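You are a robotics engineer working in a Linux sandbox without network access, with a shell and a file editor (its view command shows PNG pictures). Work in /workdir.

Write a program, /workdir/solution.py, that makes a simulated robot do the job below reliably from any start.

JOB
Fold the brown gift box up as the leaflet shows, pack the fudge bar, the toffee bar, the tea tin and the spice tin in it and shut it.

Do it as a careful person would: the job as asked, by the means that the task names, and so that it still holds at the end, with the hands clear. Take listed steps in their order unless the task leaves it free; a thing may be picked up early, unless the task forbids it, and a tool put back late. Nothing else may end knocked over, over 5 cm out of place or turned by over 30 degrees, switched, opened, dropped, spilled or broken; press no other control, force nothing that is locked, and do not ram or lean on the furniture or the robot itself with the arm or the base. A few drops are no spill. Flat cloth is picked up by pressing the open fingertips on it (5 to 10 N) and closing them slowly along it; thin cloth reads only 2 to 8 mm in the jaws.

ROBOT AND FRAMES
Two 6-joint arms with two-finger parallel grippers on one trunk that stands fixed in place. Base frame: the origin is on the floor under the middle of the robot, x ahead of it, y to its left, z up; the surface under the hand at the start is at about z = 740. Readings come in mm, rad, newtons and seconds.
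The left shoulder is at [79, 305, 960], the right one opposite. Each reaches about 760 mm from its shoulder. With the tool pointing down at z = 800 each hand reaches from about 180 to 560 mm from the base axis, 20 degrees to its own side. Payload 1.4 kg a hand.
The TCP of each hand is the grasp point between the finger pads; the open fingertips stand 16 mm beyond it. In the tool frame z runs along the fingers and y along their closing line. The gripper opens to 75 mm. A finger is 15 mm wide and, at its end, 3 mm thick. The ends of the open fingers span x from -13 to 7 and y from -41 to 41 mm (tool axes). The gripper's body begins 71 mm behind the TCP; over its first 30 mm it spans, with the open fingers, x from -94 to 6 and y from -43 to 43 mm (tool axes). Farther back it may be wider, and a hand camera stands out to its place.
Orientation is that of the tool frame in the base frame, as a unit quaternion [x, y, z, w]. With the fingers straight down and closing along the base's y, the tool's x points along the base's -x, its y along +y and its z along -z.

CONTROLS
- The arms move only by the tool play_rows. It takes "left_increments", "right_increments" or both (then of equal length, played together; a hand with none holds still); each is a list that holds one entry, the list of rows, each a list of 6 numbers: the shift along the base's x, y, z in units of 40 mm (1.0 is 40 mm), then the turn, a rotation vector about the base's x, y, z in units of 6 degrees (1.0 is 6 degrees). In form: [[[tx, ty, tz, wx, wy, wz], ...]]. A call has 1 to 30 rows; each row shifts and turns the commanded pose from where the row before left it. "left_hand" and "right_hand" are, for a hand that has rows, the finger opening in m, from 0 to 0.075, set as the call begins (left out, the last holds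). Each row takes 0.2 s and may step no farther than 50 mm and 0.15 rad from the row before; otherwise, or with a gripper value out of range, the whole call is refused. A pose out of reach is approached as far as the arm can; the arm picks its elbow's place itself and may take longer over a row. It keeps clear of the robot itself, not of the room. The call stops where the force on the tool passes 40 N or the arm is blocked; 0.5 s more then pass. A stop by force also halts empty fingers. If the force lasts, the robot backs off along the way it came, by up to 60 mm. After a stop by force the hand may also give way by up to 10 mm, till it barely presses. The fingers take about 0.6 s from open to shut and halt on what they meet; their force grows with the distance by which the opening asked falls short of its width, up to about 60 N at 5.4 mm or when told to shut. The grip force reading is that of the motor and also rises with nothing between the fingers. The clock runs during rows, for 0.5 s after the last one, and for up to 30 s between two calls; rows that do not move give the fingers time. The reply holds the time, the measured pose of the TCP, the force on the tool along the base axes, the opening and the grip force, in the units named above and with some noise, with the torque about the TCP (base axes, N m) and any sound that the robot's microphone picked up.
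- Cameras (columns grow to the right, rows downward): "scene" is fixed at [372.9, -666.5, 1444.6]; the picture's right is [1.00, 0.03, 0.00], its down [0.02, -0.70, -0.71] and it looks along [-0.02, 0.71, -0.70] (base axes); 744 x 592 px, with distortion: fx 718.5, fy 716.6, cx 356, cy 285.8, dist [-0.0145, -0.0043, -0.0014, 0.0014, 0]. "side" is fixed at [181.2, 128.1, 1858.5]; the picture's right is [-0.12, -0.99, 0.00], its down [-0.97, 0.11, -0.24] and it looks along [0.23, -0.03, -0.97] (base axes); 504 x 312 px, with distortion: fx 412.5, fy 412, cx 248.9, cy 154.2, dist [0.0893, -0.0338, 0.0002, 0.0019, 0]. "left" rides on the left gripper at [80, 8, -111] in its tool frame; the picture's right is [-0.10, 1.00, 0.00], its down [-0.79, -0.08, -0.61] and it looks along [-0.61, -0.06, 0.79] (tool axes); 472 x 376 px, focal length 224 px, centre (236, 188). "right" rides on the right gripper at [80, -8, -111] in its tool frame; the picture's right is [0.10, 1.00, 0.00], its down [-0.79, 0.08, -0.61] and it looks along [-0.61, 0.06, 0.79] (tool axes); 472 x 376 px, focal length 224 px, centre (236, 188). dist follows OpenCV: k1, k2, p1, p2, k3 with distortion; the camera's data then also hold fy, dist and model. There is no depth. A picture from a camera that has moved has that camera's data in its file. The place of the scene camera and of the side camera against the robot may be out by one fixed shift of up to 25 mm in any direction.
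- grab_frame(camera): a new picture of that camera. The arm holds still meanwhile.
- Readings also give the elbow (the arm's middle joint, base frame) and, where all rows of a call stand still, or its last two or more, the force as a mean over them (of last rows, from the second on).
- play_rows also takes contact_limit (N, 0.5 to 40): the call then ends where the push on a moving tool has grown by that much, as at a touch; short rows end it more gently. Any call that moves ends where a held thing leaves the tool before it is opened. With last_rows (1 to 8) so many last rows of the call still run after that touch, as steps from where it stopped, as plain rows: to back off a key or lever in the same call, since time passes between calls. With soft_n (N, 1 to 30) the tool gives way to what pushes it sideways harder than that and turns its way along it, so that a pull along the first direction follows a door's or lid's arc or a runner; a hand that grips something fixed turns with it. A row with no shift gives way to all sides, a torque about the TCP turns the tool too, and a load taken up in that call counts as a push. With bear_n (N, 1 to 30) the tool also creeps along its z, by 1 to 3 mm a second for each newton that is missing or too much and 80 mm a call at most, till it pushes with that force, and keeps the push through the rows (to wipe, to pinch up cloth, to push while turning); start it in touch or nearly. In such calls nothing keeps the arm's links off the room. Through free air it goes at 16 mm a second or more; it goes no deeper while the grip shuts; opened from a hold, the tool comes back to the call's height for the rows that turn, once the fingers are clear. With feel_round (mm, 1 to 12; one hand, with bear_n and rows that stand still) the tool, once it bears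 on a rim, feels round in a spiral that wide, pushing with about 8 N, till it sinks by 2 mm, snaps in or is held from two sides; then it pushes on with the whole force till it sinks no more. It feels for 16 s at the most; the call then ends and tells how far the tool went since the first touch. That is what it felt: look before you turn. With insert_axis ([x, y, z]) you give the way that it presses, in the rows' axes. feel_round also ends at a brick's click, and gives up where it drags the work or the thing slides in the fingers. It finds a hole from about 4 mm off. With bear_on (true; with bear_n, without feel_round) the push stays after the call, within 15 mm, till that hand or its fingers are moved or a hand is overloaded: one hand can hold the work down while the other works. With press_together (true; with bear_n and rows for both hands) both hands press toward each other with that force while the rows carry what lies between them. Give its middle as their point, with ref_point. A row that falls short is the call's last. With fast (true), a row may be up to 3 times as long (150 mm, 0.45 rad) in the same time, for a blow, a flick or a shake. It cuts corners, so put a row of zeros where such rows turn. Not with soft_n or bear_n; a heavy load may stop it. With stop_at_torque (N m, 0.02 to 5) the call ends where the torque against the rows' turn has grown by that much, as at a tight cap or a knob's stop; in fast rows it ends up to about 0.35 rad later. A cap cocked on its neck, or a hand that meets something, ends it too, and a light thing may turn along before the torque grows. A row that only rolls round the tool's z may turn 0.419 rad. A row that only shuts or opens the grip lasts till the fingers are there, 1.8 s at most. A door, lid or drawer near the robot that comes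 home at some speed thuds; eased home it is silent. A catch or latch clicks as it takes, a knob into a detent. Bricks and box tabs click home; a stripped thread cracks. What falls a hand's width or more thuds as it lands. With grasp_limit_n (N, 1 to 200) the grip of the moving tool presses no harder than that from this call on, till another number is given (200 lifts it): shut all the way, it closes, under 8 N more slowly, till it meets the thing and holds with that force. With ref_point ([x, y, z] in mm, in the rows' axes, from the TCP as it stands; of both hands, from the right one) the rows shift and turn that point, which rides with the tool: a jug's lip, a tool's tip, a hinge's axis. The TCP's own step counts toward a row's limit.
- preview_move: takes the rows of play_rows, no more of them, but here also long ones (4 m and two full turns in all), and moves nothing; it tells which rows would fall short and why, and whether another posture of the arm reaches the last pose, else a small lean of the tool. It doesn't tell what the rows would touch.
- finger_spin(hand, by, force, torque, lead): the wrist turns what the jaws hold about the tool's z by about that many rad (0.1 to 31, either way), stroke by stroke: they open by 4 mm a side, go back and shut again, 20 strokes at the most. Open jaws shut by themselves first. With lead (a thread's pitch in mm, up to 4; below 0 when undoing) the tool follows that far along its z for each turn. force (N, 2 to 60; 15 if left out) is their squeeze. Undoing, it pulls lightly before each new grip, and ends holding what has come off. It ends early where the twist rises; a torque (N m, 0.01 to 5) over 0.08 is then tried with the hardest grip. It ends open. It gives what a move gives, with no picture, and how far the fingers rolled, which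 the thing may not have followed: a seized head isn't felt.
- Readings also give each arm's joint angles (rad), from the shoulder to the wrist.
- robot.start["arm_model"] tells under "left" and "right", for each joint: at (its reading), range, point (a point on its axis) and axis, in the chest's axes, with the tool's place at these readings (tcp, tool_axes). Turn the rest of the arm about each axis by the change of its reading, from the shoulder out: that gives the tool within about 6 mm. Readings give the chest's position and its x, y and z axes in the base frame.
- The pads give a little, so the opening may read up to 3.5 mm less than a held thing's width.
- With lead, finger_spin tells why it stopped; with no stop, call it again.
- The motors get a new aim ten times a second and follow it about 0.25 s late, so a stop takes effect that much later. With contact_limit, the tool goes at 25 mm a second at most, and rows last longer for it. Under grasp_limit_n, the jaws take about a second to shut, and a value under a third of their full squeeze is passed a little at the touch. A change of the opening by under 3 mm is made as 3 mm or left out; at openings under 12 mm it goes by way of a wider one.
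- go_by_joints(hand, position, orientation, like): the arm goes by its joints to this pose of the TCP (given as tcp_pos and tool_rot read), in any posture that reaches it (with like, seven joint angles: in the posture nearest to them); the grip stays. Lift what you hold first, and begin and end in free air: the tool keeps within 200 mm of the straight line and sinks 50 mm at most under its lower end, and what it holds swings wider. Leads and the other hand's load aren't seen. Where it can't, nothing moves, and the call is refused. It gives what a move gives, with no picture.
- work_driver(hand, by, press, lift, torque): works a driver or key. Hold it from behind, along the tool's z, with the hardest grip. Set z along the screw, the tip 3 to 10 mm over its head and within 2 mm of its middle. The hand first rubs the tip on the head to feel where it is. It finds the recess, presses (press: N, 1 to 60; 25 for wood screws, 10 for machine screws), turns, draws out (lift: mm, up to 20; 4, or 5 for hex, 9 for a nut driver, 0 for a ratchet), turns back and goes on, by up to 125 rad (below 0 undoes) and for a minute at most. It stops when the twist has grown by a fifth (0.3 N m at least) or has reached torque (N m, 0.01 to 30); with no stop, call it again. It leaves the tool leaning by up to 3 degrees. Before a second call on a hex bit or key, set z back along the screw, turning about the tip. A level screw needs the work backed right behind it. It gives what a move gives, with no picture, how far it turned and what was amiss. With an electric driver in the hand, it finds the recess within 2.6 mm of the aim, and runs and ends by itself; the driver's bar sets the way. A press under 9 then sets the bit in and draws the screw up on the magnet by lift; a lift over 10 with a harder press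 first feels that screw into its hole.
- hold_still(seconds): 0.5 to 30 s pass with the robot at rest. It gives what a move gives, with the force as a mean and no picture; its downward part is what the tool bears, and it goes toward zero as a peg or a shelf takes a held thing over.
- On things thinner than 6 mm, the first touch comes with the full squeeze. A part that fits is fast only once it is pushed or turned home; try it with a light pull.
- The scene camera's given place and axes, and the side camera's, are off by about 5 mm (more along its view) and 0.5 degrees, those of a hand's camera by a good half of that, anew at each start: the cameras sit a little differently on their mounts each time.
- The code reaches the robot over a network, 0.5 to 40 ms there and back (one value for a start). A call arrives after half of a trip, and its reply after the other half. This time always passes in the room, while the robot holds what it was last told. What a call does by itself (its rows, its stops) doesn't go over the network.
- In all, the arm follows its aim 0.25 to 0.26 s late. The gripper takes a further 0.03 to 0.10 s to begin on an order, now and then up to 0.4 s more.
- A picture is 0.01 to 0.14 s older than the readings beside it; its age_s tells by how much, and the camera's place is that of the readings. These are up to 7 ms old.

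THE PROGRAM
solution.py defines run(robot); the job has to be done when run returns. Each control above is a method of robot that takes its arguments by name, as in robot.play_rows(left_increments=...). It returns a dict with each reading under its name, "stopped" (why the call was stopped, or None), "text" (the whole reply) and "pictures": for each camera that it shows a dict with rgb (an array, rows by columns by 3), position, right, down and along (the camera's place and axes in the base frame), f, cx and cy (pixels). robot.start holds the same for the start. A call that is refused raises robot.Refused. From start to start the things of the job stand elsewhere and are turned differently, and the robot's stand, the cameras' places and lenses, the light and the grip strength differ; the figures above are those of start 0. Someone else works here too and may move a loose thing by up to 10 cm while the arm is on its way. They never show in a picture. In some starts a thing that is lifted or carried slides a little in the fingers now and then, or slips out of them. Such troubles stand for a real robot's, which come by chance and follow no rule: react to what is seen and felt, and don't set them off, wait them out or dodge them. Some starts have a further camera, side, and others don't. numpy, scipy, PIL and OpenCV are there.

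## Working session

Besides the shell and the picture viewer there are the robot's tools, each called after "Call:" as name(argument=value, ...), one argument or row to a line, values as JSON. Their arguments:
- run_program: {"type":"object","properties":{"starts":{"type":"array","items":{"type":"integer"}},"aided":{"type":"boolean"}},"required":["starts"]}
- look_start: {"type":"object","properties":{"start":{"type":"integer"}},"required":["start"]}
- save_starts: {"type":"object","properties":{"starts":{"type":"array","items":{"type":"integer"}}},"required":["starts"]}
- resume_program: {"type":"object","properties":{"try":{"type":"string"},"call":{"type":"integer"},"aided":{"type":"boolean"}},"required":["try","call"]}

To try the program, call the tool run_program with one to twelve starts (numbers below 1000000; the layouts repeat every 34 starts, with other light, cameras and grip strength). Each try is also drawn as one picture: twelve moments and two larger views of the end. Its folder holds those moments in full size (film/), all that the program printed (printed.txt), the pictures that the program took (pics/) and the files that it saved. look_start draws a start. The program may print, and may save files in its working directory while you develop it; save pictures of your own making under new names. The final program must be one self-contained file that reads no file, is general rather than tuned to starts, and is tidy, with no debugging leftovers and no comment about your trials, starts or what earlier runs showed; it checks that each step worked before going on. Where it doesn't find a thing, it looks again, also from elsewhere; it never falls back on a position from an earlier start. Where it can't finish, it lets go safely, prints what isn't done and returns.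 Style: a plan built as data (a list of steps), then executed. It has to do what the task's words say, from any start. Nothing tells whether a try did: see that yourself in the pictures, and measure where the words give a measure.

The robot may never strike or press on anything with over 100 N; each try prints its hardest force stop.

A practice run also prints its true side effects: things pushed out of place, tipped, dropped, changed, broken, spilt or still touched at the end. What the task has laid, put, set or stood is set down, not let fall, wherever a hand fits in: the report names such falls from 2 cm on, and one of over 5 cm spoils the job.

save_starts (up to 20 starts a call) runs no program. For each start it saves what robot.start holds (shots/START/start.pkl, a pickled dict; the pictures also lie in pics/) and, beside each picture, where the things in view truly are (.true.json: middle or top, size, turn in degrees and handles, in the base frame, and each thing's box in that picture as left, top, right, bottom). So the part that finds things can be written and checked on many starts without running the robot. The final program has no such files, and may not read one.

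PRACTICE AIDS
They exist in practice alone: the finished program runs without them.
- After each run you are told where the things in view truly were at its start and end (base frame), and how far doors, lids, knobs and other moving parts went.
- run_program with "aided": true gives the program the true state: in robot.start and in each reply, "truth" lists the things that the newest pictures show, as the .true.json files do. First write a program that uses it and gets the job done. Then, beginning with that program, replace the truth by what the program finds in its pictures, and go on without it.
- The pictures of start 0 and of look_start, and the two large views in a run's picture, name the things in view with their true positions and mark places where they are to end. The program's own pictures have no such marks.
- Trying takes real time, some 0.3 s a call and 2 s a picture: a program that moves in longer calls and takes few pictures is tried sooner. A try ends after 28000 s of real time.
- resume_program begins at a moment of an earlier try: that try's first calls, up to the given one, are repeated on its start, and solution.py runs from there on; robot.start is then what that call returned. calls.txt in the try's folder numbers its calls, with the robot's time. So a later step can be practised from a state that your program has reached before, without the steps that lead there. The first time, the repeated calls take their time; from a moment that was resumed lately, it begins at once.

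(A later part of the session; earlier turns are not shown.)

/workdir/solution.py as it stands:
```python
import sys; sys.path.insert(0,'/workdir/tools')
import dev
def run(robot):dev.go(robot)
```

```bash
cd /workdir && cat src/b_see.py
```

```text
# ---------------------------------------------------------------- the box and the sweets

Panel = namedtuple('Panel', 'parent crease out outline')
Sweet = namedtuple('Sweet', 'size round hues saturation')


def both_ways(*half):
    return [*half, *[(-x, y) for x, y in reversed(half)]]


def cut_blank():
    """The panels of the flat blank. Its axes: x across from the near to the far side, y from the front toward the lid."""
    panels = {
        'floor': Panel(None, (0, 0), (0, 1), both_ways((84, -79.1), (84, 79.1))),
        'front wall': Panel('floor', (0, -79.1), (0, -1), both_ways((84, -130.1), (84, -79.1))),
        'wall top': Panel('front wall', (0, -130.1), (0, -1), both_ways((81, -136.8), (81, -130.1))),
        'inner wall': Panel('wall top', (0, -136.8), (0, -1),
                            both_ways((28, -185.5), (29.5, -188.3), (61.5, -188.3), (63, -185.5), (79, -185.5), (81, -136.8))),
        'back wall': Panel('floor', (0, 79.1), (0, 1), both_ways((84, 79.1), (84, 130.1))),
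        'lid': Panel('back wall', (0, 130.1), (0, 1), both_ways((79.5, 130.1), (79.5, 278.2))),
        'flap': Panel('lid', (0, 278.2), (0, 1), both_ways((74, 278.2), (63, 320))),
    }
    side = [(84, -75.8), (135.4, -75.8), (135.4, 75.8), (84, 75.8)]
    ear = [(86, 75.8), (133, 75.8), (133, 114), (122, 133.5), (86, 133.5)]
    wing = [(79.5, 135), (86, 137), (96, 143), (105, 152), (114, 165), (122, 182), (122, 254), (79.5, 270)]
    for where, x in (('near', -1), ('far', 1)):
        panels[where + ' side'] = Panel('floor', (84 * x, 0), (x, 0), np.multiply(side, (x, 1)))
        panels[where + ' wing'] = Panel('lid', (79.5 * x, 0), (x, 0), np.multiply(wing, (x, 1)))
        for end, y in (('front', -1), ('back', 1)):
            panels[f'{where} {end} ear'] = Panel(where + ' side', (0, 75.8 * y), (0, y), np.multiply(ear, (x, y)))
    return panels


PANELS = cut_blank()
SWEETS = {
    'fudge bar': Sweet((44, 62, 22), False, (30, 55), 0.62),
    'toffee bar': Sweet((44, 62, 22), False, (-15, 17), 0.5),
    'tea tin': Sweet((51, 51, 23), True, (70, 170), 0.25),
    'spice tin': Sweet((51, 51, 23), True, (200, 245), 0.31),
}


def panel_poses(angles):
    poses = {None: frame(origin=UP * CARD / 2)}
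    for name, panel in PANELS.items():
        rotation, pivot = turn((panel.out[1], -panel.out[0], 0), angles[name]), np.array([*panel.crease, 0])
        poses[name] = poses[panel.parent] @ frame(rotation, pivot - rotation @ pivot)
    return np.array([poses[name] for name in PANELS])


def sample_rims():
    """Points along the edges of all panels, the edges' directions there, and the panels' numbers."""
    samples = []
    for number, panel in enumerate(PANELS.values()):
        corners = np.pad(np.array(panel.outline, float), ((0, 0), (0, 1)))
        for first, second in zip(corners, np.roll(corners, 1, 0)):
            count = int(norm(second - first) / 4.5)
            samples += [(first + (second - first) * (k + 0.5) / count, unit(second - first), number) for k in range(count)]
    return [np.array(column) for column in zip(*samples)]


RIM, RIM_WAY, RIM_PANEL = sample_rims()


# ---------------------------------------------------------------- seeing

Match = namedtuple('Match', 'box angles camera spread seen missed')
Sighting = namedtuple('Sighting', 'site misfit')
FOCUS = frame(origin=(0, 0, 180))


class Picture:
    def __init__(self, data):
        self.rgb = data['rgb']
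        self.focal, self.middle = np.array([data['f'], data.get('fy', data['f'])]), np.array([data['cx'], data['cy']]) - 0.5
        self.distortion = data.get('dist', np.zeros(5))
        self.given = self.pose = camera_pose(data)
        self.play = (15, 0.5)
        smooth = cv2.GaussianBlur(self.rgb.astype(np.float32), (0, 0), 0.7)
        self.hue, self.saturation, self.value = cv2.cvtColor(smooth, cv2.COLOR_RGB2HSV).transpose(2, 0, 1)
        red, green, blue = np.log(smooth + 4).transpose(2, 0, 1)
        self.cardness, self.warmth = 2.6 * green - 1.6 * red - blue, red - blue

    def pixels(self, points):
        """Where points in the camera's axes are shown."""
        x, y = (points[..., k] / np.maximum(points[..., 2], 10) for k in (0, 1))
        (k1, k2, p1, p2, k3), r = self.distortion, np.minimum(x * x + y * y, 1)
        gain = 1 + r * (k1 + r * (k2 + r * k3)) + 2 * (p1 * y + p2 * x)
        return np.stack([x * gain + p2 * r, y * gain + p1 * r], -1) * self.focal + self.middle

    def project(self, points):
        return self.pixels(place(inverse(self.pose), points))

    def shows(self, pixels, border=4):
        return ((pixels > border) & (pixels < np.array(self.rgb.shape[1::-1]) - 1 - border)).all(-1)

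    def cast(self, points, height=0):
        """Where the lines of sight through points meet a level over the table."""
        eye = self.pose[:3, 3]
        return eye + (points - eye) * (eye[2] - TABLE - height) / np.maximum(eye[2] - points[..., 2:], 1)


def read_at(layer, pixels, order=1):
    return map_coordinates(layer, [pixels[..., 1], pixels[..., 0]], order=order, mode='nearest')


def silhouette(shape, poses, to_pixels):
    mask = np.zeros(shape, np.uint8)
    for pose, panel in zip(poses, PANELS.values()):
        for height in (-CARD / 2, 0, CARD / 2):
            corners = to_pixels(place(pose, [(*corner, height) for corner in panel.outline]))
            cv2.fillPoly(mask, [np.round(corners * 8).astype(np.int32)], 1, shift=3)
    return mask


def search_box(picture, box, angles, turns, radius):
    """The best place for the box within a radius, by the contrast along its outline."""
    cell, half = 4, 100
    count = half + int(radius / cell)
    grid = np.stack(np.meshgrid(*[np.arange(-count, count + 1) * cell] * 2, [0]), -1)[:, :, 0] + box[:3, 3]
    pixels = picture.project(grid)
    usable = (picture.shows(pixels) & (read_at(picture.warmth, pixels) > 0.2)).astype(np.float32)
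    values = read_at(cv2.GaussianBlur(picture.cardness, (0, 0), 1), pixels)
    level = np.median(values[usable > 0]) if usable.any() else 0
    values = np.clip(values - level, -0.12, 0.12) * usable
    values -= cv2.GaussianBlur(values, (0, 0), 5) / (cv2.GaussianBlur(usable, (0, 0), 5) + 1e-3) * usable
    found, poses = [], panel_poses(angles)
    for angle in turns:
        turned = nudged(box, (0, 0, angle))
        mask = silhouette((2 * half + 1,) * 2, turned @ poses, lambda points: (picture.cast(points) - box[:3, 3])[:, :2] / cell + half)
        _, score, _, spot = cv2.minMaxLoc(cv2.matchTemplate(values, mask.astype(np.float32), cv2.TM_CCORR))
        found.append((frame(origin=(*(np.array(spot) + half - count) * cell, 0)) @ turned, score))
    return max(found, key=lambda entry: entry[1])[0]


def trace_outline(picture, poses, reach):
    """Follows the expected outline and finds the true edge within reach pixels of it.

    Gives the samples' points and panels, the outward normals in the picture, and how far out the edge is (nan if unseen).
    """
    mask = silhouette(picture.cardness.shape, poses, picture.pixels)
    middle, ahead, above = (picture.pixels(place_each(poses[RIM_PANEL], RIM + step)) for step in (0, RIM_WAY, UP))
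    along = unit(ahead - middle)
    normal, depth = along[:, ::-1] * (1, -1), norm(above - middle)[:, None] * CARD / 2 + 2
    normal *= np.where(read_at(mask, middle + normal * depth, 0), -1, 1)[:, None]
    points = RIM + np.sign(((above - middle) * normal).sum(1))[:, None] * UP * CARD / 2
    spots = picture.pixels(place_each(poses[RIM_PANEL], points))
    covered = np.array([read_at(mask, spots + normal * k, 0) for k in (-6, -3, 2, 4, 7)]).T
    keep = picture.shows(spots, 6) & (covered == (1, 1, 0, 0, 0)).all(1)
    points, panels, spots, normal, along = (column[keep] for column in (points, RIM_PANEL, spots, normal, along))
    steps = np.arange(-reach - 6, reach + 7)
    strips = spots[:, None, None] + normal[:, None, None] * steps[:, None, None] + along[:, None, None] * np.arange(-2, 3)[:, None]
    profile, warmth = read_at(picture.cardness, strips).mean(2), read_at(picture.warmth, strips).mean(2)
    usual = np.percentile(warmth, 75) if keep.any() else 0
    foreign = maximum_filter1d((warmth < max(usual - 0.3, 0.15)) | (warmth > usual + 0.45), 7, axis=1)[:, 6:-6]
    blur = 3 if reach > 10 else 1.6
    drop = -gaussian_filter1d(profile, blur, order=1, axis=1)[:, 6:-6] * blur * 2.5
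    peaks = (drop[:, 1:-1] >= drop[:, :-2]) & (drop[:, 1:-1] > drop[:, 2:]) & (drop[:, 1:-1] > 0.025) & ~foreign[:, 1:-1]
    best = (peaks * np.minimum(drop[:, 1:-1], 0.09) * (1 - 0.4 * (steps[7:-7] / reach) ** 2)).argmax(1) + 1
    before, top, after = (drop[np.arange(len(best)), best + k] for k in (-1, 0, 1))
    offset = np.where(peaks.any(1), best - reach + 0.5 * (before - after) / np.minimum(before - 2 * top + after, -1e-9), np.nan)
    keep = peaks.any(1) & (abs(offset) < 2) | ~foreign[:, reach] | peaks.any(1) & (reach > 10)
    return points[keep], panels[keep], normal[keep], offset[keep]


def match_box(pictures, box, angles, loose=(), box_play=(30, 10), reaches=(20, 14, 9, 6, 4), slack=1):
    """Fits the box's place, the angles of the loose panels and the cameras' poses to the outline in some pictures."""
    play = np.concatenate([box_play[:1], box_play, [15] * len(loose), *[np.repeat(p.play, 3) * slack for p in pictures]]) + 1e-3
    values, shared = np.zeros(len(play)), 3 + len(loose)

    def state(values, number=0):
        moved = nudged(box, values)
        bent = {**angles, **{name: angles[name] + more for name, more in zip(loose, values[3:])}}
        camera = pictures[number].pose @ FOCUS @ twist(values[shared + 6 * number:][:6]) @ inverse(FOCUS)
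        return moved, bent, camera, inverse(camera) @ moved @ panel_poses(bent)

    def measure(number, reach):
        picture, own = pictures[number], np.r_[:shared, shared + 6 * number + np.arange(6)]
        points, panels, normal, offset = trace_outline(picture, state(values, number)[3], reach)
        shown = [(picture.pixels(place_each(state(values + step, number)[3][panels], points)) * normal).sum(1)
                 for step in (0, *np.eye(len(play))[own] / 10)]
        return (shown[1:] - shown[0]).T @ np.eye(len(play))[own] * 10, offset

    for reach in reaches:
        slopes, offset = map(np.concatenate, zip(*(measure(number, reach) for number in range(len(pictures)))))
        found, offset, change = np.isfinite(offset), np.nan_to_num(offset), np.zeros(len(play))
        for scale in np.geomspace(reach / 2, max(reach / 8, 0.7), 6):
            weights = found / (1 + ((offset - slopes @ change) / scale) ** 2) / (4 * scale) ** 2
            sharpness = slopes.T @ (slopes * weights[:, None]) + np.diag(play ** -2)
            change = np.linalg.solve(sharpness, slopes.T @ (weights * offset) - values / play ** 2)
        values = values + change
    good = found & (abs(offset - slopes @ change) < 1.8)
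    return Match(*state(values)[:3], np.linalg.inv(sharpness), good.sum(), (~good).sum())


def merit(match):
    return match.seen - match.missed


def sight_cut_edge(picture, box, angles, panel):
    """The angle of a side, an ear or a wing by its upper edge, where the open flutes of the card look speckled."""
    speckle = abs(cv2.cornerMinEigenVal(picture.value / np.percentile(picture.value[:200], 70), 5)) ** 0.5
    number, choices = list(PANELS).index(panel), range(-70, 135) if panel.endswith('ear') else range(25, 120)
    edge, slips = RIM[(RIM_PANEL == number) & (abs(RIM[:, 0]) > 121)], np.outer(range(-4, 5), box[:3, 1])[:, None]
    points = np.array([place(box @ panel_poses({**angles, panel: angle})[number], edge) + slips for angle in choices])
    pixels = picture.project(points)
    scores = (np.tanh(read_at(speckle, pixels) / 0.1) * picture.shows(pixels)).mean(2).max(1)
    require(scores.max() > 1.5 * np.median(scores), f'the {panel} is not in sight')
    return choices[scores.argmax()]


def corners_of(sweet):
    turns = np.arange(0, 360, 15)
    plan = np.c_[cos(turns), sin(turns)] if sweet.round else np.array(list(product((-1, 1), repeat=2)))
    return np.array([(x / 2, y / 2, z) for x, y in plan for z in (0, 1)]) * sweet.size


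def patches_of(picture, sweet):
    """The outlines of the patches of a sweet's colour, for several limits of saturation."""
    tinted = ((picture.hue - sweet.hues[0]) % 360 < np.ptp(sweet.hues)) & (picture.value > 20)
    for limit in sweet.saturation + np.linspace(-0.1, 0.1, 5):
        mask = cv2.morphologyEx(np.uint8(tinted & (picture.saturation > limit)), cv2.MORPH_CLOSE, np.ones((3, 3)))
        yield from (outline[:, 0] for outline in cv2.findContours(mask, cv2.RETR_LIST, cv2.CHAIN_APPROX_NONE)[0] if len(outline) > 40)


def sight_sweet(picture, sweet):
    """The sites of the patches that have a sweet's colour and shape; one without the white label has to fit closely."""
    turns, corners, found = np.arange(0, 360, 10), corners_of(sweet), []
    ways, label = np.array([cos(turns), sin(turns)]), list(product(range(-12, 13, 4), range(-12, 13, 4), sweet.size[2:]))
    pale = picture.value * (1 - picture.saturation)
    for outline in patches_of(picture, sweet):
        ray = picture.pose[:3, :3] @ (*(outline.mean(0) - picture.middle) / picture.focal, 1)
        depth = (picture.pose[2, 3] - TABLE - 12) / max(-ray[2], 0.01)
        spot, scale, extent = picture.pose[:3, 3] + ray * depth, depth / picture.focal[0], (outline @ ways).max(0) + 0.3
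        if not (140 < spot[0] < 820 and abs(spot[1]) < 720 and 35 < np.ptp(outline, 0).max() * scale < 120):
            continue

        def errors(values):
            return ((picture.project(place(on_table(*values), corners)) @ ways).max(0) - extent) * scale

        fits = [least_squares(errors, (*spot[:2], yaw), loss='soft_l1', max_nfev=15) for yaw in (10, 70, 130)[2 * sweet.round:]]
        best = min(fits, key=lambda fit: fit.cost)
        top = picture.project(place(on_table(*best.x), label))
        white = (read_at(picture.saturation, top) < 0.33) & (read_at(pale, top) > 1.5 * np.percentile(read_at(pale, outline), 40))
        found.append(Sighting(on_table(*best.x), abs(best.fun).mean() + 6 * (white.mean() < 0.4)))
    return sorted((sighting for sighting in found if sighting.misfit < 7.5), key=lambda sighting: sighting.misfit)
```

```bash
cd /workdir && cat src/d_fold.py
```

```text
# ---------------------------------------------------------------- folding

ENDS = {'front': -1, 'lid': 1}
SIDE_HOLDS = [('lid', 35), ('front', -25), ('lid', 55), ('front', -55), ('lid', 0), ('front', 0)]
FRONT = ('front wall', 'wall top', 'inner wall')
FRONT_STATES = [(90, 90, 90), (52, 50, 42), (20, 40, 30), (45, 15, 5), (22, 0, 0)]
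LID_UP, LID_DOWN = [(30, 0), (46, 20), (48, 46)], [(88, 68), (88, 80), (88, 91)]
BLANK_MIDDLE, BLANK_RADIUS = 70, 170
Pin = namedtuple('Pin', 'y tilt lean')


def ray(angle):
    return np.array([cos(angle), 0, sin(angle)])


def spring_back(angle):
    """The angle that a crease keeps after it has been folded so far."""
    return 0.585 * (angle - 12)


def width_of(panel):
    return (np.subtract(PANELS[panel].outline, PANELS[panel].crease) @ PANELS[panel].out).max()


def on_lid(back, lid, along):
    """A point on the outside of the lid, in the axes of the back crease."""
    return UP * CARD / 2 + 51 * ray(back) + along * ray(back + lid) + 4 * ray(back + lid - 90)


def bends(panel, *angles):
    return [{panel: angle} for angle in angles]


class Folding:
    """The hand work on the card. The 'front' hand works at the front wall's end of the box, the 'lid' hand at the other."""

    def site(self, origin, out, along):
        """Axes on the table at a place of the blank."""
        return self.box @ frame(np.array([[*out, 0], [*along, 0], UP]).T, (*origin, 0))

    def crease(self, panel, hand=None, at=0):
        """Axes on a crease: x outward over the panel, y along the crease toward the hand's camera."""
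        (x, y), out = PANELS[panel].crease, PANELS[panel].out
        return self.site((x, at), out, (0, ENDS[hand])) if out[0] else self.site((at, y), out, (-1, 0))

    def stand(self, x, aside=100):
        """The pose in which the box lies across in front of the robot, with the middle of its floor at x."""
        return frame(np.diag([1, self.mirror, 1]), (x, -self.mirror * aside, TABLE))

    def rim(self):
        return place_each((self.box @ panel_poses(self.angles))[RIM_PANEL], RIM)

    def travel(self, arm, goal, grip=None):
        self.hands.travel(arm, goal, max(70, self.rim()[:, 2].max() - TABLE + 25), grip)

    def park(self, *arms):
        for arm in arms:
            goal = way(on_table(330, arm.side * 320, 90 - 70 * arm.side), (0, 0, 190), lean=20)
            shift, spin = gap(arm.goal.pose, goal.pose)
            if norm(shift) > 45 or norm(spin) > 0.3:
                self.hands.travel(arm, goal, 190, grip=75)

    def approach(self, arm, goal, grip):
        """Goes to a goal that is given in terms of the box's place, until the box is seen to be still there."""
        for _ in range(3):
            aim = goal()
            self.travel(arm, arm.nearest(aim), grip)
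            self.look(arm, pinned=self.other(arm).goal.wrench.any())
            if norm(gap(aim.pose, goal().pose)[0]) < 20:
                return
        raise Trouble('the box does not stay put')

    def pry(self, arm, crease, width, strokes):
        """Raises the edge of a flat panel: one fingertip pins the card, the other bites the edge and rolls up."""
        move, foot = self.hands.move, width - 69

        def stance(roll, opening=75, press=0, brace=0, share=0.0):
            return way(crease, (foot, 0, CARD), roll, 0, opening / 2, (-brace, 0, -press), opening * share)

        def stroke(first, roll, bite):
            share = 0.12 if first else 0.02
            move(arm, stance(first, 75, 22, 1, share), grip=75, swing=6)
            move(arm, [stance(first, 75, 22, 2, share), stance(first, 69, 22, bite / 2, share)], grip=0, grasp_limit_n=bite, rest=1)
            for angle in range(8, roll + 1, 8):
                goal = stance(angle, arm.width - 2, 22, bite / 2)
                if arm.width > width and arm.margin([goal]) > 3:
                    move(arm, goal, swing=2.7)
            move(arm, stance(np.degrees(np.arcsin(crease[:3, 0] @ arm.goal.pose[:3, 2])), 70, 22, 2), grip=70)

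        move(arm, way(crease, (width - 32, 0, 15)), step=15)
        move(arm, stance(-2.5), step=6)
        with suppress(Trouble):
            for first, (roll, bite) in zip((-2.5, 0), strokes):
                stroke(first, roll, bite)
        move(arm, stance(0), swing=6, grip=75)

    def pinch(self, panel, hand, at, lean=0):
        """Shuts the jaws on a raised panel, which stands it up between them; gives the hand's way for each angle of the fold."""
        arm, move, width = self.arm(hand), self.hands.move, width_of(panel)
        middle = width / 2 * min(1, 1.2 * cos(self.angles[panel]))
        self.approach(arm, lambda: way(self.crease(panel, hand, at), (middle, 0, 65), lean=lean), 75)
        crease, low = self.crease(panel, hand, at), 4 + 7 * sin(lean)
        move(arm, way(crease, (middle, 0, low + 5), lean=lean))
        move(arm, way(crease, (middle, 0, low), lean=lean))
        move(arm, [way(crease, (share * middle, 0, low), lean=lean) for share in (1, 1, 0.8, 0.4, 0)], grip=0, rest=2)
        move(arm, way(crease, (0, 0, arm.tip(crease)[2]), lean=lean, force=(0, 0, -4)))
        require(0.8 < arm.width < 5, f'the {panel} is not between the fingers')
        reach, self.angles[panel] = arm.tip(crease)[2], max(self.angles[panel], spring_back(90))
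        return lambda by, press=4: way(self.crease(panel, hand, at), reach * ray(by) + UP * 2 * (press == 0), by - 90, lean,
                                       force=(0, 0, -press))

    def choose_hold(self, panel, holds):
        """The first hand and place along a panel's crease that are well within reach; draws the box nearer if there are none."""
        def margin(hold):
            arm, crease = self.arm(hold[0]), self.crease(panel, *hold)
            goals = [way(crease, (25, 0, 20)), way(crease, (0, 0, 4))]
            if self.angles[panel] < 15:
                goals += [way(crease, (-18, 0, CARD), roll, 0, 37 - roll / 3, (-roll / 5, 0, -22)) for roll in (-3, 24)]
            return min(arm.margin(goals), (80 + arm.side * crease[1, 3]) / 4, 7)

        for _ in range(4):
            if max(map(margin, holds)) > 3:
                return max(holds, key=margin)
            self.draw_near()
        raise Trouble(f'the {panel} is out of reach')

    def draw_near(self):
        """Slides and turns the box some way toward where it is worked on, with fingertips that press on its floor or lid."""
        options = []
        for arm, y, lean in product(self.hands.arms, (-35, 25, 170, 235), (10, 30, 50)):
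            spot = place(self.box, (0, y, 0))
            site, shift = on_table(*spot[:2], heading(spot - arm.base) + 90), place(self.stand(400), (0, y, 0)) - spot
            toward, length = unit(shift) @ site[:3, :3], np.clip(norm(shift), 20, 110)
            stages = ((0, 25, 0, 0), (0, 5, 0, 0), (0, 5, 0, 7), (10, 5, 4.5, 7), (length, 5, 4.5, 7), (length, 5, 0, 0), (length, 30, 0, 0))
            path = [way(site, toward * far + UP * height, lean=lean, force=toward * pull - UP * press) for far, height, pull, press in stages]
            if arm.margin(path, 0) > 4:
                options.append((norm(shift) - lean - norm(spot - arm.base) / 4, arm, path, y, unit(shift) * (length - 15)))
        require(options, 'the box is out of reach')
        _, arm, path, y, shift = max(options, key=lambda option: option[0])
        self.park(self.other(arm))
        self.travel(arm, path[0], 0)
        self.hands.move(arm, path[1:], step=8)
        lever, spot = self.box[:3, 1] * (y - BLANK_MIDDLE), frame(origin=(0, y, 0))
        swing = np.degrees(np.cross(lever, shift)[2] / (lever @ lever + BLANK_RADIUS ** 2))
        self.box = nudged(self.box @ spot, (*shift[:2], swing)) @ inverse(spot)
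        self.travel(arm, arm.nearest(Way(frame(origin=UP * 80) @ path[-1].pose)))
        self.look(arm)

    def drag(self, arm, hold, goal):
        start, path = self.box, []
        for share in np.linspace(0, 1, 5):
            self.box = between(start, goal, share)
            path.append(hold())
        self.hands.move(arm, path, step=15, swing=4)

    def grip_tray(self, at):
        """Takes the locked tray by the top of its near side, above the sweets; gives the hand's way for each tilt of the tray."""
        arm = self.arm('front')

        def held(angle, press=3, height=34):
            crease = self.crease('back wall')
            grip = way(self.crease('near side', 'front', at), (0, 0, height), lean=lean, force=(0, 0, -press))
            return Way(crease @ frame(turn((0, 1, 0), angle)) @ inverse(crease) @ grip.pose, grip.wrench)

        for lean in 50, 35, 20, 5:
            if arm.margin([held(0), held(0, 0, 70)], 40) > 3:
                break
        self.park(self.other(arm))
        self.approach(arm, lambda: held(0, 0, 75), 40)
        self.hands.move(arm, held(0, 0))
        self.hands.move(arm, grip=0, rest=3)
        require(0.8 < arm.width < 5, 'the near side is not between the fingers')
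        return held

    def shift_box(self, x, aside=100):
        """Slides the box back to where it is worked on, if it has left that place."""
        shift, spin = gap(self.box, self.stand(x, aside))
        if abs(shift[0]) < 14 and abs(shift[1]) < 25 and np.degrees(norm(spin)) < 5:
            return
        if self.angles['inner wall'] == 90:
            hand, at, held = 'front', -20, self.grip_tray(-20)
            self.drag(self.arm(hand), lambda: held(0, 0), self.stand(x, aside))
        else:
            hand, at = self.choose_hold('near side', SIDE_HOLDS[1:])
            self.park(self.other(self.arm(hand)))
            bent = self.pinch('near side', hand, at)
            self.drag(self.arm(hand), lambda: bent(90, 0), self.stand(x, aside))
        self.hands.move(self.arm(hand), grip=40, rest=2)
        self.inspect(hand, at)

    def gauge(self, panel, hand, at, steep):
        """Measures how far a panel stands up: from above if it may be steep, from further in if it is shallow."""
        arm = self.arm(hand)
        self.park(self.other(arm))
        self.travel(arm, arm.nearest(way(self.crease(panel, hand, at), (-35 if steep else -135, 0, 85))), 75)
        self.look(arm, [bends(panel, 15, 45, 65) if steep else bends(panel, 4, 20)])
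        if steep and self.angles[panel] < 38:
            self.gauge(panel, hand, at, False)

    def fold_panel(self, panel, holds, angle, folded_at, left_at):
        """Pries a panel up, folds it so far over that it stays up, and slides the box to where it is needed next."""
        if self.doubts:
            self.gauge(panel, *self.choose_hold(panel, holds), True)
        self.doubts = [bends(panel, 4, 20, 45, 65)]
        for attempt in range(6):
            hand, at = self.choose_hold(panel, holds)
            arm, width = self.arm(hand), width_of(panel)
            self.park(self.other(arm))
            if self.angles[panel] > 17 - attempt:
                break
            self.approach(arm, lambda: way(self.crease(panel, hand, at), (width - 32, 0, 60)), 75)
            self.pry(arm, self.crease(panel, hand, at), width, [(16, 12), (32, 10)][int(self.angles[panel] > 7):])
            self.gauge(panel, hand, at, False)
        bent = self.pinch(panel, hand, at)
        self.drag(arm, lambda: bent(90, 0), self.stand(folded_at))
        angle = next((by for by in range(angle, 90, -3) if arm.margin([bent(90), bent(by)], 0) > 3), 90)
        self.hands.move(arm, [bent(by) for by in np.linspace(90, angle, 6)], swing=6, rest=1)
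        path, self.angles[panel] = [bent(by) for by in np.linspace(angle, 90, 4)], spring_back(angle)
        self.box = self.stand(left_at)
        self.hands.move(arm, [*path, bent(90, 0)], swing=7, step=15)
        self.hands.move(arm, grip=40, rest=2)
        self.gauge(panel, hand, at, True)
        require(self.angles[panel] > spring_back(angle) - 18, f'the {panel} does not stay up')

    def pin(self, hand, y, tilt, lean):
        """Lets the other hand pin the card to the table, with shut fingers that lean away from this hand."""
        arm, end = self.other(self.arm(hand)), ENDS[hand]
        self.travel(self.arm(hand), way(self.site((0, y + 170 * end), (1, 0), (0, end)), (0, 0, 90), lean=25))
        site = self.site((0, y), (0, end), (-1, 0))
        self.travel(arm, way(site, (0, 0, 25), tilt, lean), 0)
        self.hands.move(arm, [way(site, (0, 0, 5), tilt, lean, force=(0, 0, -press)) for press in (0, 16)], step=8)

    def press_over(self, panel, hand, at, angle, push, lean):
        """Presses a raised panel over with the fingertips, harder and harder, until it has reached an angle."""
        arm, width, rest = self.arm(hand), width_of(panel), self.angles[panel]
        radius, corner = width - 12, np.array([3, 0, CARD / 2 + 7 * sin(lean)])
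        self.approach(arm, lambda: way(self.crease(panel, hand, at), (width * cos(rest) + 18, 0, 75), lean=lean), 0)
        crease = self.crease(panel, hand, at)

        def against(by, force=0.0):
            return way(crease, radius * ray(by) + CARD / 2 * ray(by - 90) + corner, lean=lean, force=ray(by + 88) * force)

        def reached():
            return heading((arm.tip(crease) - corner)[::2]) % 360 + 2

        self.hands.move(arm, way(crease, (width * cos(rest) + 18, 0, radius * sin(rest)), lean=lean))
        self.hands.move(arm, [against(by, np.clip((by - rest) / 90, 0, 0.55) * push) for by in (min(rest, 80), 85, 100, 115, 130)]
                        + [against(138, push)], step=10)
        for force in push * np.arange(4, 9) / 3:
            before = reached()
            self.hands.move(arm, against(min(angle, before + 6), force), rest=1)
            if before > angle - 4:
                break
        self.angles[panel] = spring_back(min(angle, reached()))
        self.hands.move(arm, [against(by) for by in (135, 110, 80)], step=15)

    def sweep_ear(self, ear, hand):
        """Sweeps an ear round its crease, well past square. It is pushed low and far out, so that the side stays put."""
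        arm, side, end = self.arm(hand), PANELS[PANELS[ear].parent].out[0], ENDS[hand]
        rest, wall = min(0, self.angles[ear]), self.angles[PANELS[ear].parent]

        def hinge():
            return self.site((side * 85, end * 75.8), (-side, 0), (0, end))

        def sweep(angle, tilt, push=0.0):
            radius, inward, height = (np.interp(angle, (0, 40, 90, 140), v) for v in ((45, 46, 43, 40), (0, 2, 0, -3), (18, 20, 23, 23)))
            point = (radius * sin(angle) + inward - 5 * cos(angle), radius * cos(angle) + np.interp(angle, (0, 30), (3, 7)), height)
            return way(hinge(), point, np.interp(angle, (50, 130), (tilt, 0)), 36, force=(push * cos(angle), -push * sin(angle), 0))

        def outside(tilt, height=18):
            return way(hinge(), (58 * sin(rest) - 40 * cos(wall) - 18, 58 * cos(rest) - 9, height), tilt * (side < 0), 36)

        tilt = next((t for t in range(20, 0, -4) if arm.margin([outside(t), sweep(0, t)], 0) > 4), 0)
        self.approach(arm, lambda: outside(tilt, 72), 0)
        self.hands.move(arm, arm.nearest(outside(tilt)), step=15)
        self.hands.move(arm, [sweep(angle, tilt, 0.5 + angle / 120) for angle in np.linspace(0, 166, 8)], step=18, rest=1)
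        self.hands.move(arm, [sweep(angle, 0) for angle in range(135, 59, -25)], step=20)
        self.angles[ear] = spring_back(162)

    def square_up(self, panels, hand, pin, at, stroke, *details):
        """Works on some panels, while the other hand pins the card, until they are seen to stay about square."""
        edges = [PANELS[panel].parent for panel in panels if panel.endswith('ear')] + list(panels)
        self.inspect(hand, at, edges=edges)
        for least in 80, 78, 72:
            slack = [panel for panel in panels if self.angles[panel] < least]
            if slack:
                self.shift_box(390)
                self.pin(hand, *pin)
                for panel in slack:
                    stroke(self, panel, hand, *details)
                self.inspect(hand, at, edges=edges)
        require(min(self.angles[panel] for panel in panels) > 65, 'a panel does not stay folded')

    def straighten(self, side):
        """Pinches a side, which the work on its ears has pushed outward, upright again."""
        arm = self.arm('front')
        self.shift_box(390)
        self.park(self.other(arm))
        self.hands.move(arm, self.pinch(side, 'front', -25)(94), rest=1)
        self.hands.move(arm, grip=40, rest=2)
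        self.inspect('front', -75, edges=[side])
        require(self.angles[side] > 72, f'the {side} does not stay up')

    def start_front(self):
        """Tips the box onto its front wall, which the table then bends up far enough for a finger to get under it."""
        arm = self.arm('front')
        self.shift_box(390)
        self.park(self.other(arm))
        held, crease = self.pinch('near side', 'front', -25, -5)(88, 3), self.crease('front wall')
        path = [Way(crease @ frame(turn((0, 1, 0), angle)) @ inverse(crease) @ held.pose, held.wrench) for angle in range(0, 61, 15)]
        self.hands.move(arm, path, swing=7.5, rest=1)
        self.hands.move(arm, path[-2::-1], swing=7.5)
        self.hands.move(arm, grip=40, rest=2)
        self.angles['front wall'] = 20
        self.inspect('front', -170, [bends('front wall', 5, 25)])
        require(self.angles['front wall'] > 11, 'the front wall does not stay up')

    def roll_front(self):
        """Scoops the front wall up and rolls the inner wall over the ears, with the other finger behind the front wall."""
        arm, move, crease = self.arm('front'), self.hands.move, self.crease('front wall')
        wall, bend = self.angles['front wall'], np.clip(self.angles['wall top'] + self.angles['inner wall'], 0, 125)

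        def scoop(angle):
            return way(crease, 88 * ray(angle), np.interp(angle, (40, 80), (-45, -30)), force=ray(angle + 90) * min(2, angle / 25))

        def over(wall, bend, push, clear=CARD / 2):
            point = 52.4 * ray(wall) + 6.7 * ray(wall + min(bend, 100)) + 35 * ray(wall + bend) + clear * ray(wall + bend - 90)
            return way(crease, point, np.interp(bend, (100, 150), (-30, 0)), shift=25, force=ray(wall + bend + 90) * push)

        if wall + bend < 62:
            self.travel(arm, way(crease, (125, 0, 60), -45), 0)
            move(arm, way(crease, (112, 0, 14), -45))
            move(arm, [scoop(angle) for angle in range(10, 71, 20)] + [way(crease, (28, 0, 68), -30)], step=14)
            move(arm, grip=50, rest=1)
        else:
            self.travel(arm, over(wall, bend, 0, 20), 50)
            move(arm, [over(angle, bend, 1.5) for angle in np.linspace(wall, 85, 4)], step=8)
        move(arm, over(90, bend, 2.5))
        move(arm, [over(90, by, 4.5 + by / 100) for by in np.linspace(bend, 150, 7)[1:]], step=6, swing=4)

    def seat_tabs(self):
        """Squeezes the inner wall against the front wall, low down, and slides its tabs down into their slots."""
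        arm, move, crease = self.arm('front'), self.hands.move, self.crease('front wall')
        for tilt in -4, -8, 0:
            move(arm, [way(crease, (-9, 0, 18)), way(crease, (-9, 0, 10))], grip=28, step=6)
            move(arm, way(crease, (-5, 0, 17), tilt), grip=0, step=3, rest=2)
            if 5 < arm.width < 14:
                move(arm, way(crease, (-4, 0, 15), 4, force=(6, 0, 0)), grip=0, grasp_limit_n=11, rest=2)
                move(arm, way(crease, (-4, 0, 10), 4, force=(6, 0, -22)), step=1.5, rest=2)
                move(arm, way(crease, (-4, 0, 8), 2))
            if self.has_clicked():
                break
        move(arm, way(crease, (-6, 0, 8)), grip=24 if self.has_clicked() else 75)
        move(arm, [way(crease, (-6, 0, 70)), way(crease, (25, 0, 100))], step=15)

    def has_clicked(self):
        return 'click' in self.hands.heard

    def looks_rolled_in(self, y):
        self.inspect('front', y, self.doubts)
        return self.angles['front wall'] > 78 and sum(self.angles[panel] for panel in FRONT) > 235

    def lock_front(self):
        if not (self.has_clicked() or self.doubts and self.looks_rolled_in(-180) and self.looks_rolled_in(-110)):
            self.doubts = [[dict(zip(FRONT, state)) for state in FRONT_STATES]]
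            self.shift_box(390)
            self.pin('front', 5, 30, 15)
            self.roll_front()
            self.seat_tabs()
            require(self.has_clicked(), 'the tabs have not clicked home')
        self.doubts = []
        self.angles.update(dict.fromkeys([*FRONT, 'near side', 'far side', 'near front ear', 'far front ear'], 90))
        self.inspect('front', -110)
        arm, top = self.arm('front'), self.site((0, -73), (1, 0), (0, -1))
        self.hands.move(arm, way(top, (0, 0, 68)))
        self.hands.move(arm, [way(top, (0, 0, 54), force=(0, 0, -press)) for press in (0, 24)], step=5, rest=2)
        height = arm.tip(top)[2]
        self.hands.move(arm, [way(top, (0, 0, 54)), way(top, (0, 0, 80))])
        require(abs(height - 53) < 9, 'the front wall is not pressed home')

    def raise_back(self):
        """Tips the tray onto its back wall, which the table thus folds up, and sets it down where both hands reach it."""
        arm, move = self.arm('front'), self.hands.move
        self.doubts = [bends('back wall', 5, 20, 35, 50)]
        self.shift_box(388)
        held = self.grip_tray(20)
        self.box = self.stand(385, 190)
        move(arm, [held(0, 0), *[held(angle) for angle in range(0, 89, 11)]], swing=7, rest=4)
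        move(arm, [held(angle, 1) for angle in range(77, -1, -11)], swing=7)
        self.box, self.angles['back wall'] = self.stand(385, 30), 32
        move(arm, held(0, 0))
        move(arm, grip=40, rest=2)
        self.inspect('front', -20, self.doubts)
        require(self.angles['back wall'] > 20, 'the back wall does not stay up')

    def swing_lid(self):
        """Pushes the lid up and over with one finger; the other one ends behind the back wall, as a brace."""
        arm, holder, move = self.arm('lid'), self.arm('front'), self.hands.move
        crease, rest = self.crease('back wall'), self.angles['back wall']

        def behind(back, lid, along, tilt, torque=170):
            return way(crease, on_lid(back, lid, along), tilt, shift=35, force=ray(back + lid + 100) * torque / along)

        corner = on_lid(rest, self.angles['lid'], 148)
        self.hands.travel(holder, way(crease, (-150, 0, 70), 55), height=90, grip=0)
        move(holder, [way(crease, (-150, 0, 52), 55, force=(0, 0, -press)) for press in (0, 12)], step=8)
        self.hands.travel(arm, way(crease, corner + (35, 0, -22), -20, shift=35), height=corner[2] + 75, grip=70)
        path = [behind(back, 0, 126, np.interp(back, (50, 90), (-30, -45)), 130) for back in range(90, int(rest) + 15, -15)]
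        path += [way(crease, corner + (-8, 0, -22), -20, shift=35)]
        move(arm, path[::-1] + [behind(90, lid, along, -45) for lid, along in ((10, 80), (22, 52), (36, 50), (50, 50))], step=18)
        move(holder, [Way(holder.goal.pose), way(crease, (-175, 0, 70), 55), way(crease, (-195, 0, 110), 45)])
        move(arm, behind(90, 65, 50, -45), step=5, rest=1)
        self.angles.update({'back wall': 90, 'lid': 65})
        self.look(holder, [bends('lid', 42, 62)], pinned=True)
        if self.angles['lid'] < 52:
            move(arm, [behind(90, 30, 50, -45, 0), way(crease, (140, 0, 90), -30, shift=35)], step=15)
            self.angles.update({'back wall': 46, 'lid': 20})
            raise Trouble('a wing does not go in')

    def tuck_flap(self):
        """Straddles the lid's corner, so that one finger steers the flap in behind the front wall, and presses the lid home."""
        arm, brace, move, crease = self.arm('front'), self.arm('lid'), self.hands.move, self.crease('back wall')
        lid, self.angles['flap'] = self.angles['lid'], 90

        def fork(lid, inward, push=0, press=0, rise=0):
            return way(crease, on_lid(90, lid, 148 - inward) + UP * (rise - 3), 22, shift=-18.5, force=(push, 0, -press))

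        def behind(lid, press):
            return way(crease, on_lid(90, lid, 52), -36, shift=35, force=(0, 0, -press))

        move(arm, [fork(lid, -35, rise=35), fork(lid, 15, rise=35)], grip=37)
        move(arm, [fork(lid, 15), fork(65, 15, 0, 1), fork(66, 32, 5, 1.5)], step=6, rest=1)
        move(arm, fork(79, 30, 4, 3), step=6, rest=1)
        move(brace, behind(82, 6))
        move(arm, [fork(79, 22), fork(79, 5, rise=35)], step=10)
        move(brace, behind(90, 14), rest=1)
        move(arm, way(crease, (-135, 0, 85), 30), grip=0)
        move(arm, [way(crease, (-132, 0, 56), 30, force=(0, 0, -press)) for press in (2, 18)], step=8, rest=2)
        move(arm, [way(crease, (-132, 0, height), 30) for height in (56, 120)])
        move(brace, [behind(90, 0), Way(frame(origin=UP * 70) @ behind(90, 0).pose)])
        self.angles['lid'] = 90

    def is_shut(self):
        """Measures the lid, which is down if it hides the sweets. Its green print could pass for the tea tin."""
        arm = self.overlook('front', -40)
        picture = self.picture(arm)
        shown = [self.holds(found.site) for name in SWEETS if name != 'tea tin' for found in sight_sweet(picture, SWEETS[name])]
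        down = self.angles['flap'] == 90 and not any(shown)
        self.look(arm, [[{'back wall': back, 'lid': lid} for back, lid in (LID_DOWN if down else LID_UP)]])
        return down and self.angles['back wall'] + self.angles['lid'] > 170

    def shut_lid(self):
        if not self.is_shut():
            self.shift_box(385, 30)
            self.swing_lid()
            self.tuck_flap()
            require(self.is_shut(), 'the lid does not stay shut')
```

```bash
cd /workdir && cat src/e_pack.py; cat tools/dev.py
```

```text
# ---------------------------------------------------------------- packing

Grip = namedtuple('Grip', 'arm spin lean')
SLOTS = {(False, 'front'): (-36, -28), (True, 'front'): (36, -34), (False, 'lid'): (36, 32), (True, 'lid'): (-36, 38)}


def fits_box(name, spin, lean):
    """Whether a sweet that is gripped this way can be set down between the walls."""
    return 0 <= lean <= 20 and (SWEETS[name].round or spin % 180 == 0)


def brushes(pose, points):
    """Whether the open hand in a pose would touch one of some points."""
    x, y, z = place(inverse(pose), points).T
    height = TIP[2] - z
    fingers = (height > -3) & (x < 12) & (x > -14 - height) & (abs(y) < 48 + height / 8)
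    return (fingers & (x > -100) | (np.hypot(x - 80, z + 111) < 35) & (abs(y) < 40)).any()


class Packing:
    """Moves the sweets."""

    def obstacles(self, but):
        """Points on the raised edges of the box and on the sweets."""
        rim = self.rim()
        tops = [place(site, corners_of(SWEETS[name])[1::2]) for name, site in self.sweets.items() if name != but]
        return np.vstack([rim[rim[:, 2] > TABLE + 8], *[(top[:, None] * 2 + top).reshape(-1, 3) / 3 for top in tops]])

    def choose_grip(self, name, site):
        """The handiest grip on a sweet at a site that is within reach and clear of the other things."""
        points, options = self.obstacles(name), []
        for arm, spin, lean in product(self.hands.arms, range(0, 360, 15 if SWEETS[name].round else 90), range(-30, 61, 10)):
            toward = arm.base - site[:3, 3]
            twisted = abs((heading(site[:, 1]) + spin - heading(toward) + 180) % 360 - 180)
            if twisted < 125 and norm(toward) < 530 + 5 * abs(lean):
                awkward = 200 * (not fits_box(name, spin, lean)) + 30 * (not fits_box(name, spin, 0))
                options.append((norm(toward) / 8 + abs(lean - 10) + twisted / 8 + awkward, Grip(arm, spin, lean)))
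        for _, grip in sorted(options, key=lambda option: option[0]):
            path = [self.over(site, grip, height) for height in (35, 10)]
            if not brushes(path[1].pose, points) and grip.arm.margin(path) > 4:
                return grip
        raise Trouble(f'the {name} cannot be reached')

    def over(self, site, grip, height, along=0):
        return way(site @ frame(turn(UP, grip.spin)), (0, along, height), lean=grip.lean)

    def holds(self, site):
        return (abs(place(inverse(self.box), site[:3, 3])[:2]) < (68, 62)).all()

    def is_packed(self, name):
        return self.holds(self.sweets[name])

    def hover(self, name):
        """Brings a hand over a sweet and sees it there; gives the grip, or None if the sweet is in the folded box."""
        for _ in range(5):
            site = self.sweets[name]
            if self.is_packed(name) and self.angles['front wall'] > 70:
                return None
            grip = self.choose_grip(name, site)
            self.park(self.other(grip.arm))
            self.travel(grip.arm, grip.arm.nearest(self.over(site, grip, 65, 55 * sin(grip.lean))), 75)
            if self.spot_sweets(self.picture(grip.arm), [name]):
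                self.park(grip.arm)
                self.find_sweets([name])
                continue
            shift, spin = gap(site, self.sweets[name])
            swing = 0 if SWEETS[name].round else (np.degrees(spin[2]) + 90) % 180 - 90
            site = self.sweets[name] = frame(origin=shift) @ site @ frame(turn(UP, swing))
            if norm(shift) < 15 and abs(swing) < 15 and grip.arm.margin([self.over(site, grip, 35), self.over(site, grip, 10)]) > 1:
                return grip
        raise Trouble(f'the {name} does not stay put')

    def carry(self, name, grip, target, height):
        """Takes the sweet under the hand, sets it down at a target and looks at it there."""
        arm, move, source = grip.arm, self.hands.move, self.sweets[name]
        move(arm, self.over(source, grip, 35))
        move(arm, self.over(source, grip, 10), step=12)
        move(arm, grip=0, grasp_limit_n=15, rest=5)
        require(abs(arm.width - SWEETS[name].size[grip.spin % 180 == 90]) < 7, f'the {name} is not between the fingers')
        _, along, low = arm.tip(source @ frame(turn(UP, grip.spin)))
        self.put_back = arm, self.over(source, grip, low, along), height
        self.hands.travel(arm, arm.nearest(self.over(target, grip, min(height, 75), along)), height)
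        move(arm, self.over(target, grip, low - 1, along), step=12)
        self.put_back, self.sweets[name] = None, on_table(*target[:2, 3], heading(target[:, 0]))
        move(arm, grip=arm.width + 11, rest=1)
        move(arm, [self.over(target, grip, 35, along), arm.nearest(self.over(target, grip, 65, along))])
        move(arm, grip=75)
        require(not self.spot_sweets(self.picture(arm), [name]), f'the {name} is not where it was put')

    def is_in_the_way(self, spot, room):
        """Whether a spot lies where the box will be slid along or worked on."""
        outline = place(inverse(self.box), self.rim())[::3]
        swept = np.vstack([place(between(self.box, self.stand(380), share), outline) for share in np.linspace(0, 1, 8)])
        return norm(swept[:, :2] - spot).min() < 50 + room or spot[0] < 585 + room and -370 - room < spot[1] * self.mirror < 320 + room

    def set_aside(self, name, grip):
        """Moves the sweet under the hand to a free spot from which it can be packed."""
        others = [site[:2, 3] for other, site in self.sweets.items() if other != name]

        def cost(spot):
            crowd = max(0, 125 - min(norm(spot - other) for other in others))
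            return crowd * 10 + 500 * self.is_in_the_way(spot, 15) + norm(spot - (430, 400 * grip.arm.side))

        spots = np.array(list(product(range(370, 531, 20), range(340, 561, 20)))) * (1, grip.arm.side)
        for spot, swing in product(sorted(spots, key=cost)[:20], (90, 0, 180)):
            target = on_table(*spot, heading(spot - grip.arm.base[:2]) + swing - grip.spin)
            if grip.arm.margin([self.over(target, grip, 10), self.over(target, grip, 45)]) > 4:
                return self.carry(name, grip, target, max(45, self.obstacles(name)[:, 2].max() - TABLE + 22))
        raise Trouble(f'there is no room for the {name}')

    def clear_way(self):
        self.park(*self.hands.arms)
        self.spot_sweets(self.picture(), SWEETS)
        for name in sorted(SWEETS, key=lambda name: not SWEETS[name].round):
            grip = self.is_in_the_way(self.sweets[name][:2, 3], 0) and self.hover(name)
            if grip:
                self.set_aside(name, grip)

    def pack(self, name):
        grip = self.hover(name)
        if grip and not fits_box(name, *grip[1:]):
            self.set_aside(name, grip)
            grip = self.hover(name)
        if grip:
            own = 'lid' if grip.arm is self.arm('lid') else 'front'
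            taken = [place(inverse(self.box), site[:3, 3]) for other, site in self.sweets.items() if self.is_packed(other)]
            slots = [SLOTS[SWEETS[name].round, end] for end in sorted(ENDS, key=lambda end: end != own)]
            slot = max(slots, key=lambda slot: min([50] + [norm(spot[:2] - slot) for spot in taken]))
            target = on_table(*place(self.box, (*slot, 0))[:2], heading(self.box[:, 1] * ENDS[own]) - 90 - grip.spin)
            self.carry(name, grip, frame(origin=UP * CARD) @ target, 80 if own == 'front' else self.rim()[:, 2].max() - TABLE + 45)
        require(self.is_packed(name), f'the {name} is not in the box')
"""development harness round core.py: trace.txt (all calls), sum.txt (steps, looks), log.pkl (looks), ck_N.pkl (before step N)"""
import sys,os,pickle,traceback;sys.path[:0]=['/workdir/tools','/workdir']
import numpy as np,core
from core import *
DRY=sys.argv[0].endswith('dry.py')
if DRY:core.require=lambda c,m,r=core.require:r(c or 'pressed home' in m,m)
ab=lambda n:{'floor':'-','front wall':'FW','back wall':'BW','wall top':'wt','inner wall':'iw','lid':'lid','flap':'flap'}.get(n) or ''.join(w[0] for w in n.split())
fi=lambda v:','.join('%d'%round(x) for x in v)
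def caller():
    f=sys._getframe();o=[]
    while f:
        if f.f_code.co_filename.endswith(('core.py','solution.py')) and f.f_code.co_name not in('move','run','execute','travel'):o.append(f.f_code.co_name[:8]+(':%d'%f.f_lineno if not o else ''))
        f=f.f_back
    return '<'.join(o[:1+(o[0][:4] in('appr','park','insp'))]) if o else ''
class Spy:
    def __init__(s,robot):
        s.r=robot;s.start=dict(robot.start);s.Refused=robot.Refused;s.truth={};s.log=[];s.errs=[];s.n=0;s.note(robot.start);s.last=robot.start;s.job=None;s.prev={}
        s.tr=open('trace.txt','w',buffering=1);s.su=open('sum.txt','w',buffering=1)
        s0=pickle.load(open('/workdir/shots/0/start.pkl','rb'));s.start.setdefault('arm_model',s0['arm_model']);s.start['pictures']=s.start.get('pictures') or s0['pictures']
    def say(s,*a):print(*a,file=s.tr);print(*a,file=s.su)
    def note(s,r):
        for t in r.get('truth',[]): s.truth[t['name'].replace('brown gift box ','')]=t
    def angles(s):
        m=s.job.mirror
        return {**FLAT,**{n.replace('lid ','').replace('right','far' if m>0 else 'near').replace('left','near' if m>0 else 'far'):t['now'] for n,t in s.truth.items() if 'now' in t}}
    def box(s):
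        b=s.truth['brown gift box'];return s.job.G@on_table(*b['centre'][:2],b['yaw'])@np.diag([s.job.mirror,1,1,1])
    def state(s):
        if 'brown gift box' not in s.truth:return ''
        b=s.truth['brown gift box'];B=s.box();D={'B':(*map(int,B[:2,3]),int(heading(B[:,0])),b['tilt'])}
        D.update({ab(n):round(a) for n,a in s.angles().items()})
        D.update({n[:3]:(*map(int,place(s.job.G,s.truth[n]['centre'])),s.truth[n]['tilt']) for n in SWEETS if n in s.truth})
        ch={k:v for k,v in D.items() if np.abs(np.subtract(v,s.prev.get(k,0))).max()>2.5};s.prev.update(ch)
        return ' '.join(f'{k}:{v}'.replace(' ','') for k,v in ch.items())
    def play_rows(s,**k):
        r=s.r.play_rows(**k);s.n+=1;s.note(r);s.last=r;h='left' if 'left_increments' in k else 'right'
        a=[x for x in s.job.hands.arms if x.name==h][0];a.take(r);e=place(a.pose,TIP)-place(a.goal.pose,TIP)
        s.errs.append((h,a.aim,a.joints,a.sense,a.bias,a.goal.wrench,caller()))
        extra=[l[:150] for l in r['text'].split('\n') if not l.startswith(('left_','right_','chest','time_s','stops so')) and 'joints allow' not in l and l.strip()!='heard: click, click']
        line=f"{s.n} {caller()} {h[0]} e{fi(e)} F{fi(r[h+'_contact_force'])} w{r[h+'_width']:.0f}",s.state(),*extra
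        s.say(*line) if extra else print(*line,file=s.tr)
        return r
    def grab_frame(s,camera):
        r=s.r.grab_frame(camera=camera);s.n+=1;s.note(r);s.data=r['pictures'][camera];return r
    def go_by_joints(s,**k):s.n+=1;s.last=s.r.go_by_joints(**k);return s.last
    def hold_still(s,**k):s.n+=1;s.last=s.r.hold_still(**k);s.note(s.last);return s.last
class Dev(Job):
    crutch=False
    def __init__(s,robot):
        spy=Spy(robot);spy.job=s;s.G=np.eye(4);super().__init__(spy)
    def picture(s,arm=None):
        p=super().picture(arm);R=s.robot
        R.log.append(dict(n=R.n,who=caller(),data=R.data,pose=p.pose,play=p.play,arm=arm and arm.name,joints=arm and arm.joints,read=arm and arm.read,box=s.box,angles=dict(s.angles),truth=dict(R.truth),G=s.G));return p
    def look(s,arm,guesses=(),edges=(),pinned=False):
        R=s.robot
        if DRY:
            s.angles.update({k:-35 for k in edges if s.angles[k]==0})
            for g in guesses:
                s.angles.update(min(g,key=lambda b:sum(abs(s.angles[k]-v-(35 if 'ear' in k and s.angles[k]==0 else 0)+(15 if g[0][k]==4 else 0)) for k,v in b.items())))
            return
        old=s.box
        try:super().look(arm,guesses,edges,pinned)
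        finally:
            names=list(dict.fromkeys(k for g in guesses for k in g[0]))+list(edges);e=R.log[-1];e.update(guesses=guesses,edges=edges)
            if 'brown gift box' in R.truth:
                A=R.angles();d,w=gap(R.box(),s.box);e.update(tbox=R.box(),tangles=A);bad=norm(d)>7 or abs(w[2])>.04 or any(abs(s.angles[k]-A[k])>7 for k in names)
                line=f'   look {R.n} {caller()} err {fi([*d[:2],np.degrees(w[2])])}',*[f'{ab(k)} {s.angles[k]:.0f}/{A[k]:.0f}' for k in names]
                R.say(*line,'VISION') if bad else print(*line,file=R.tr)
                if s.crutch and bad:
                    s.angles.update({k:A[k] for k in names})
                    if norm(d)>6 or abs(w[2])>.05:s.box=R.box()
            else:print(f'   look {R.n} {caller()} moved {fi(gap(old,s.box)[0][:2])}',*[f'{ab(k)} {s.angles[k]:.0f}' for k in names],file=R.tr)
    def seat_tabs(s):
        if DRY:s.hands.heard='click'
        super().seat_tabs()
    def choose_grip(s,name,site):
        g=super().choose_grip(name,site);print('   grip',name,fi(site[:2,3]),g.arm.name,*g[1:],file=s.robot.tr);return g
    def spot_sweets(s,picture,names,*a):
        if DRY:return list(names) if s.angles['flap']==90 else []
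        left=super().spot_sweets(picture,names,*a);R=s.robot;R.log[-1]['sweets']=list(names)
        print('   spot',R.n,*[n[:3]+(' -' if n in left else ' '+fi((s.sweets[n][:3,3]-(place(s.G,R.truth[n]['centre']) if n in R.truth else 0))[:2])) for n in names],file=R.tr);return left
def go(robot,resume=None,until=99,crutch=False):
    j=Dev(robot);R=j.robot;first=0;core.print=lambda *a:R.say('!!',R.n,*a)
    if resume:
        first=resume[1];d,j.hands.arms,R.n,R.truth=pickle.load(open('/workdir/runs/%s/ck_%d.pkl'%resume,'rb'));j.__dict__.update(d)
        if DRY:
            for a in j.hands.arms:robot.set(a.name,a.command,a.aim)
    j.crutch=crutch
    try:
        for i,step in list(enumerate(PLAN))[first:until]:
            if DRY and i==0:
                j.mirror=np.sign(cos(R.truth['brown gift box']['yaw']));j.box=R.box();j.scene=np.eye(4);j.sweets={n:on_table(*R.truth[n]['centre'][:2],R.truth[n]['yaw']+90) for n in SWEETS};continue
            if not DRY and i>first:
                j.hands.take(R.hold_still(seconds=.5))
                pickle.dump(({k:v for k,v in j.__dict__.items() if k not in('robot','hands')},j.hands.arms,R.n,R.truth),open(f'ck_{i}.pkl','wb'))
            n=R.n;A0=R.angles();ok=j.execute(step)
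            if i==0 and ok and R.truth:j.G=j.box@inverse(R.box());R.say('gauge',fi([*(j.box[:2,3]-R.truth['brown gift box']['centre'][:2]),heading(j.G[:,0])]),'mirror',j.mirror,*[fi(np.degrees(a.offsets)) for a in j.hands.arms])
            A=R.angles();R.say(f"== {i} {step.title.replace('the ','')} {n}-{R.n} t{R.last['time_s']:.0f}",*[f'{ab(k)}:{A[k]:.0f}' for k in A if abs(A[k]-A0[k])>3])
            if not ok:break
        else:
            if until>=len(PLAN):j.let_go();R.say('DONE',*[f'{ab(k)}:{a:.0f}' for k,a in R.angles().items() if abs(a-90)>3 and k!='floor'])
    except Exception:R.say(traceback.format_exc()[-700:])
    finally:
        if not DRY:pickle.dump(dict(log=R.log,errs=R.errs),open('log.pkl','wb'))
```

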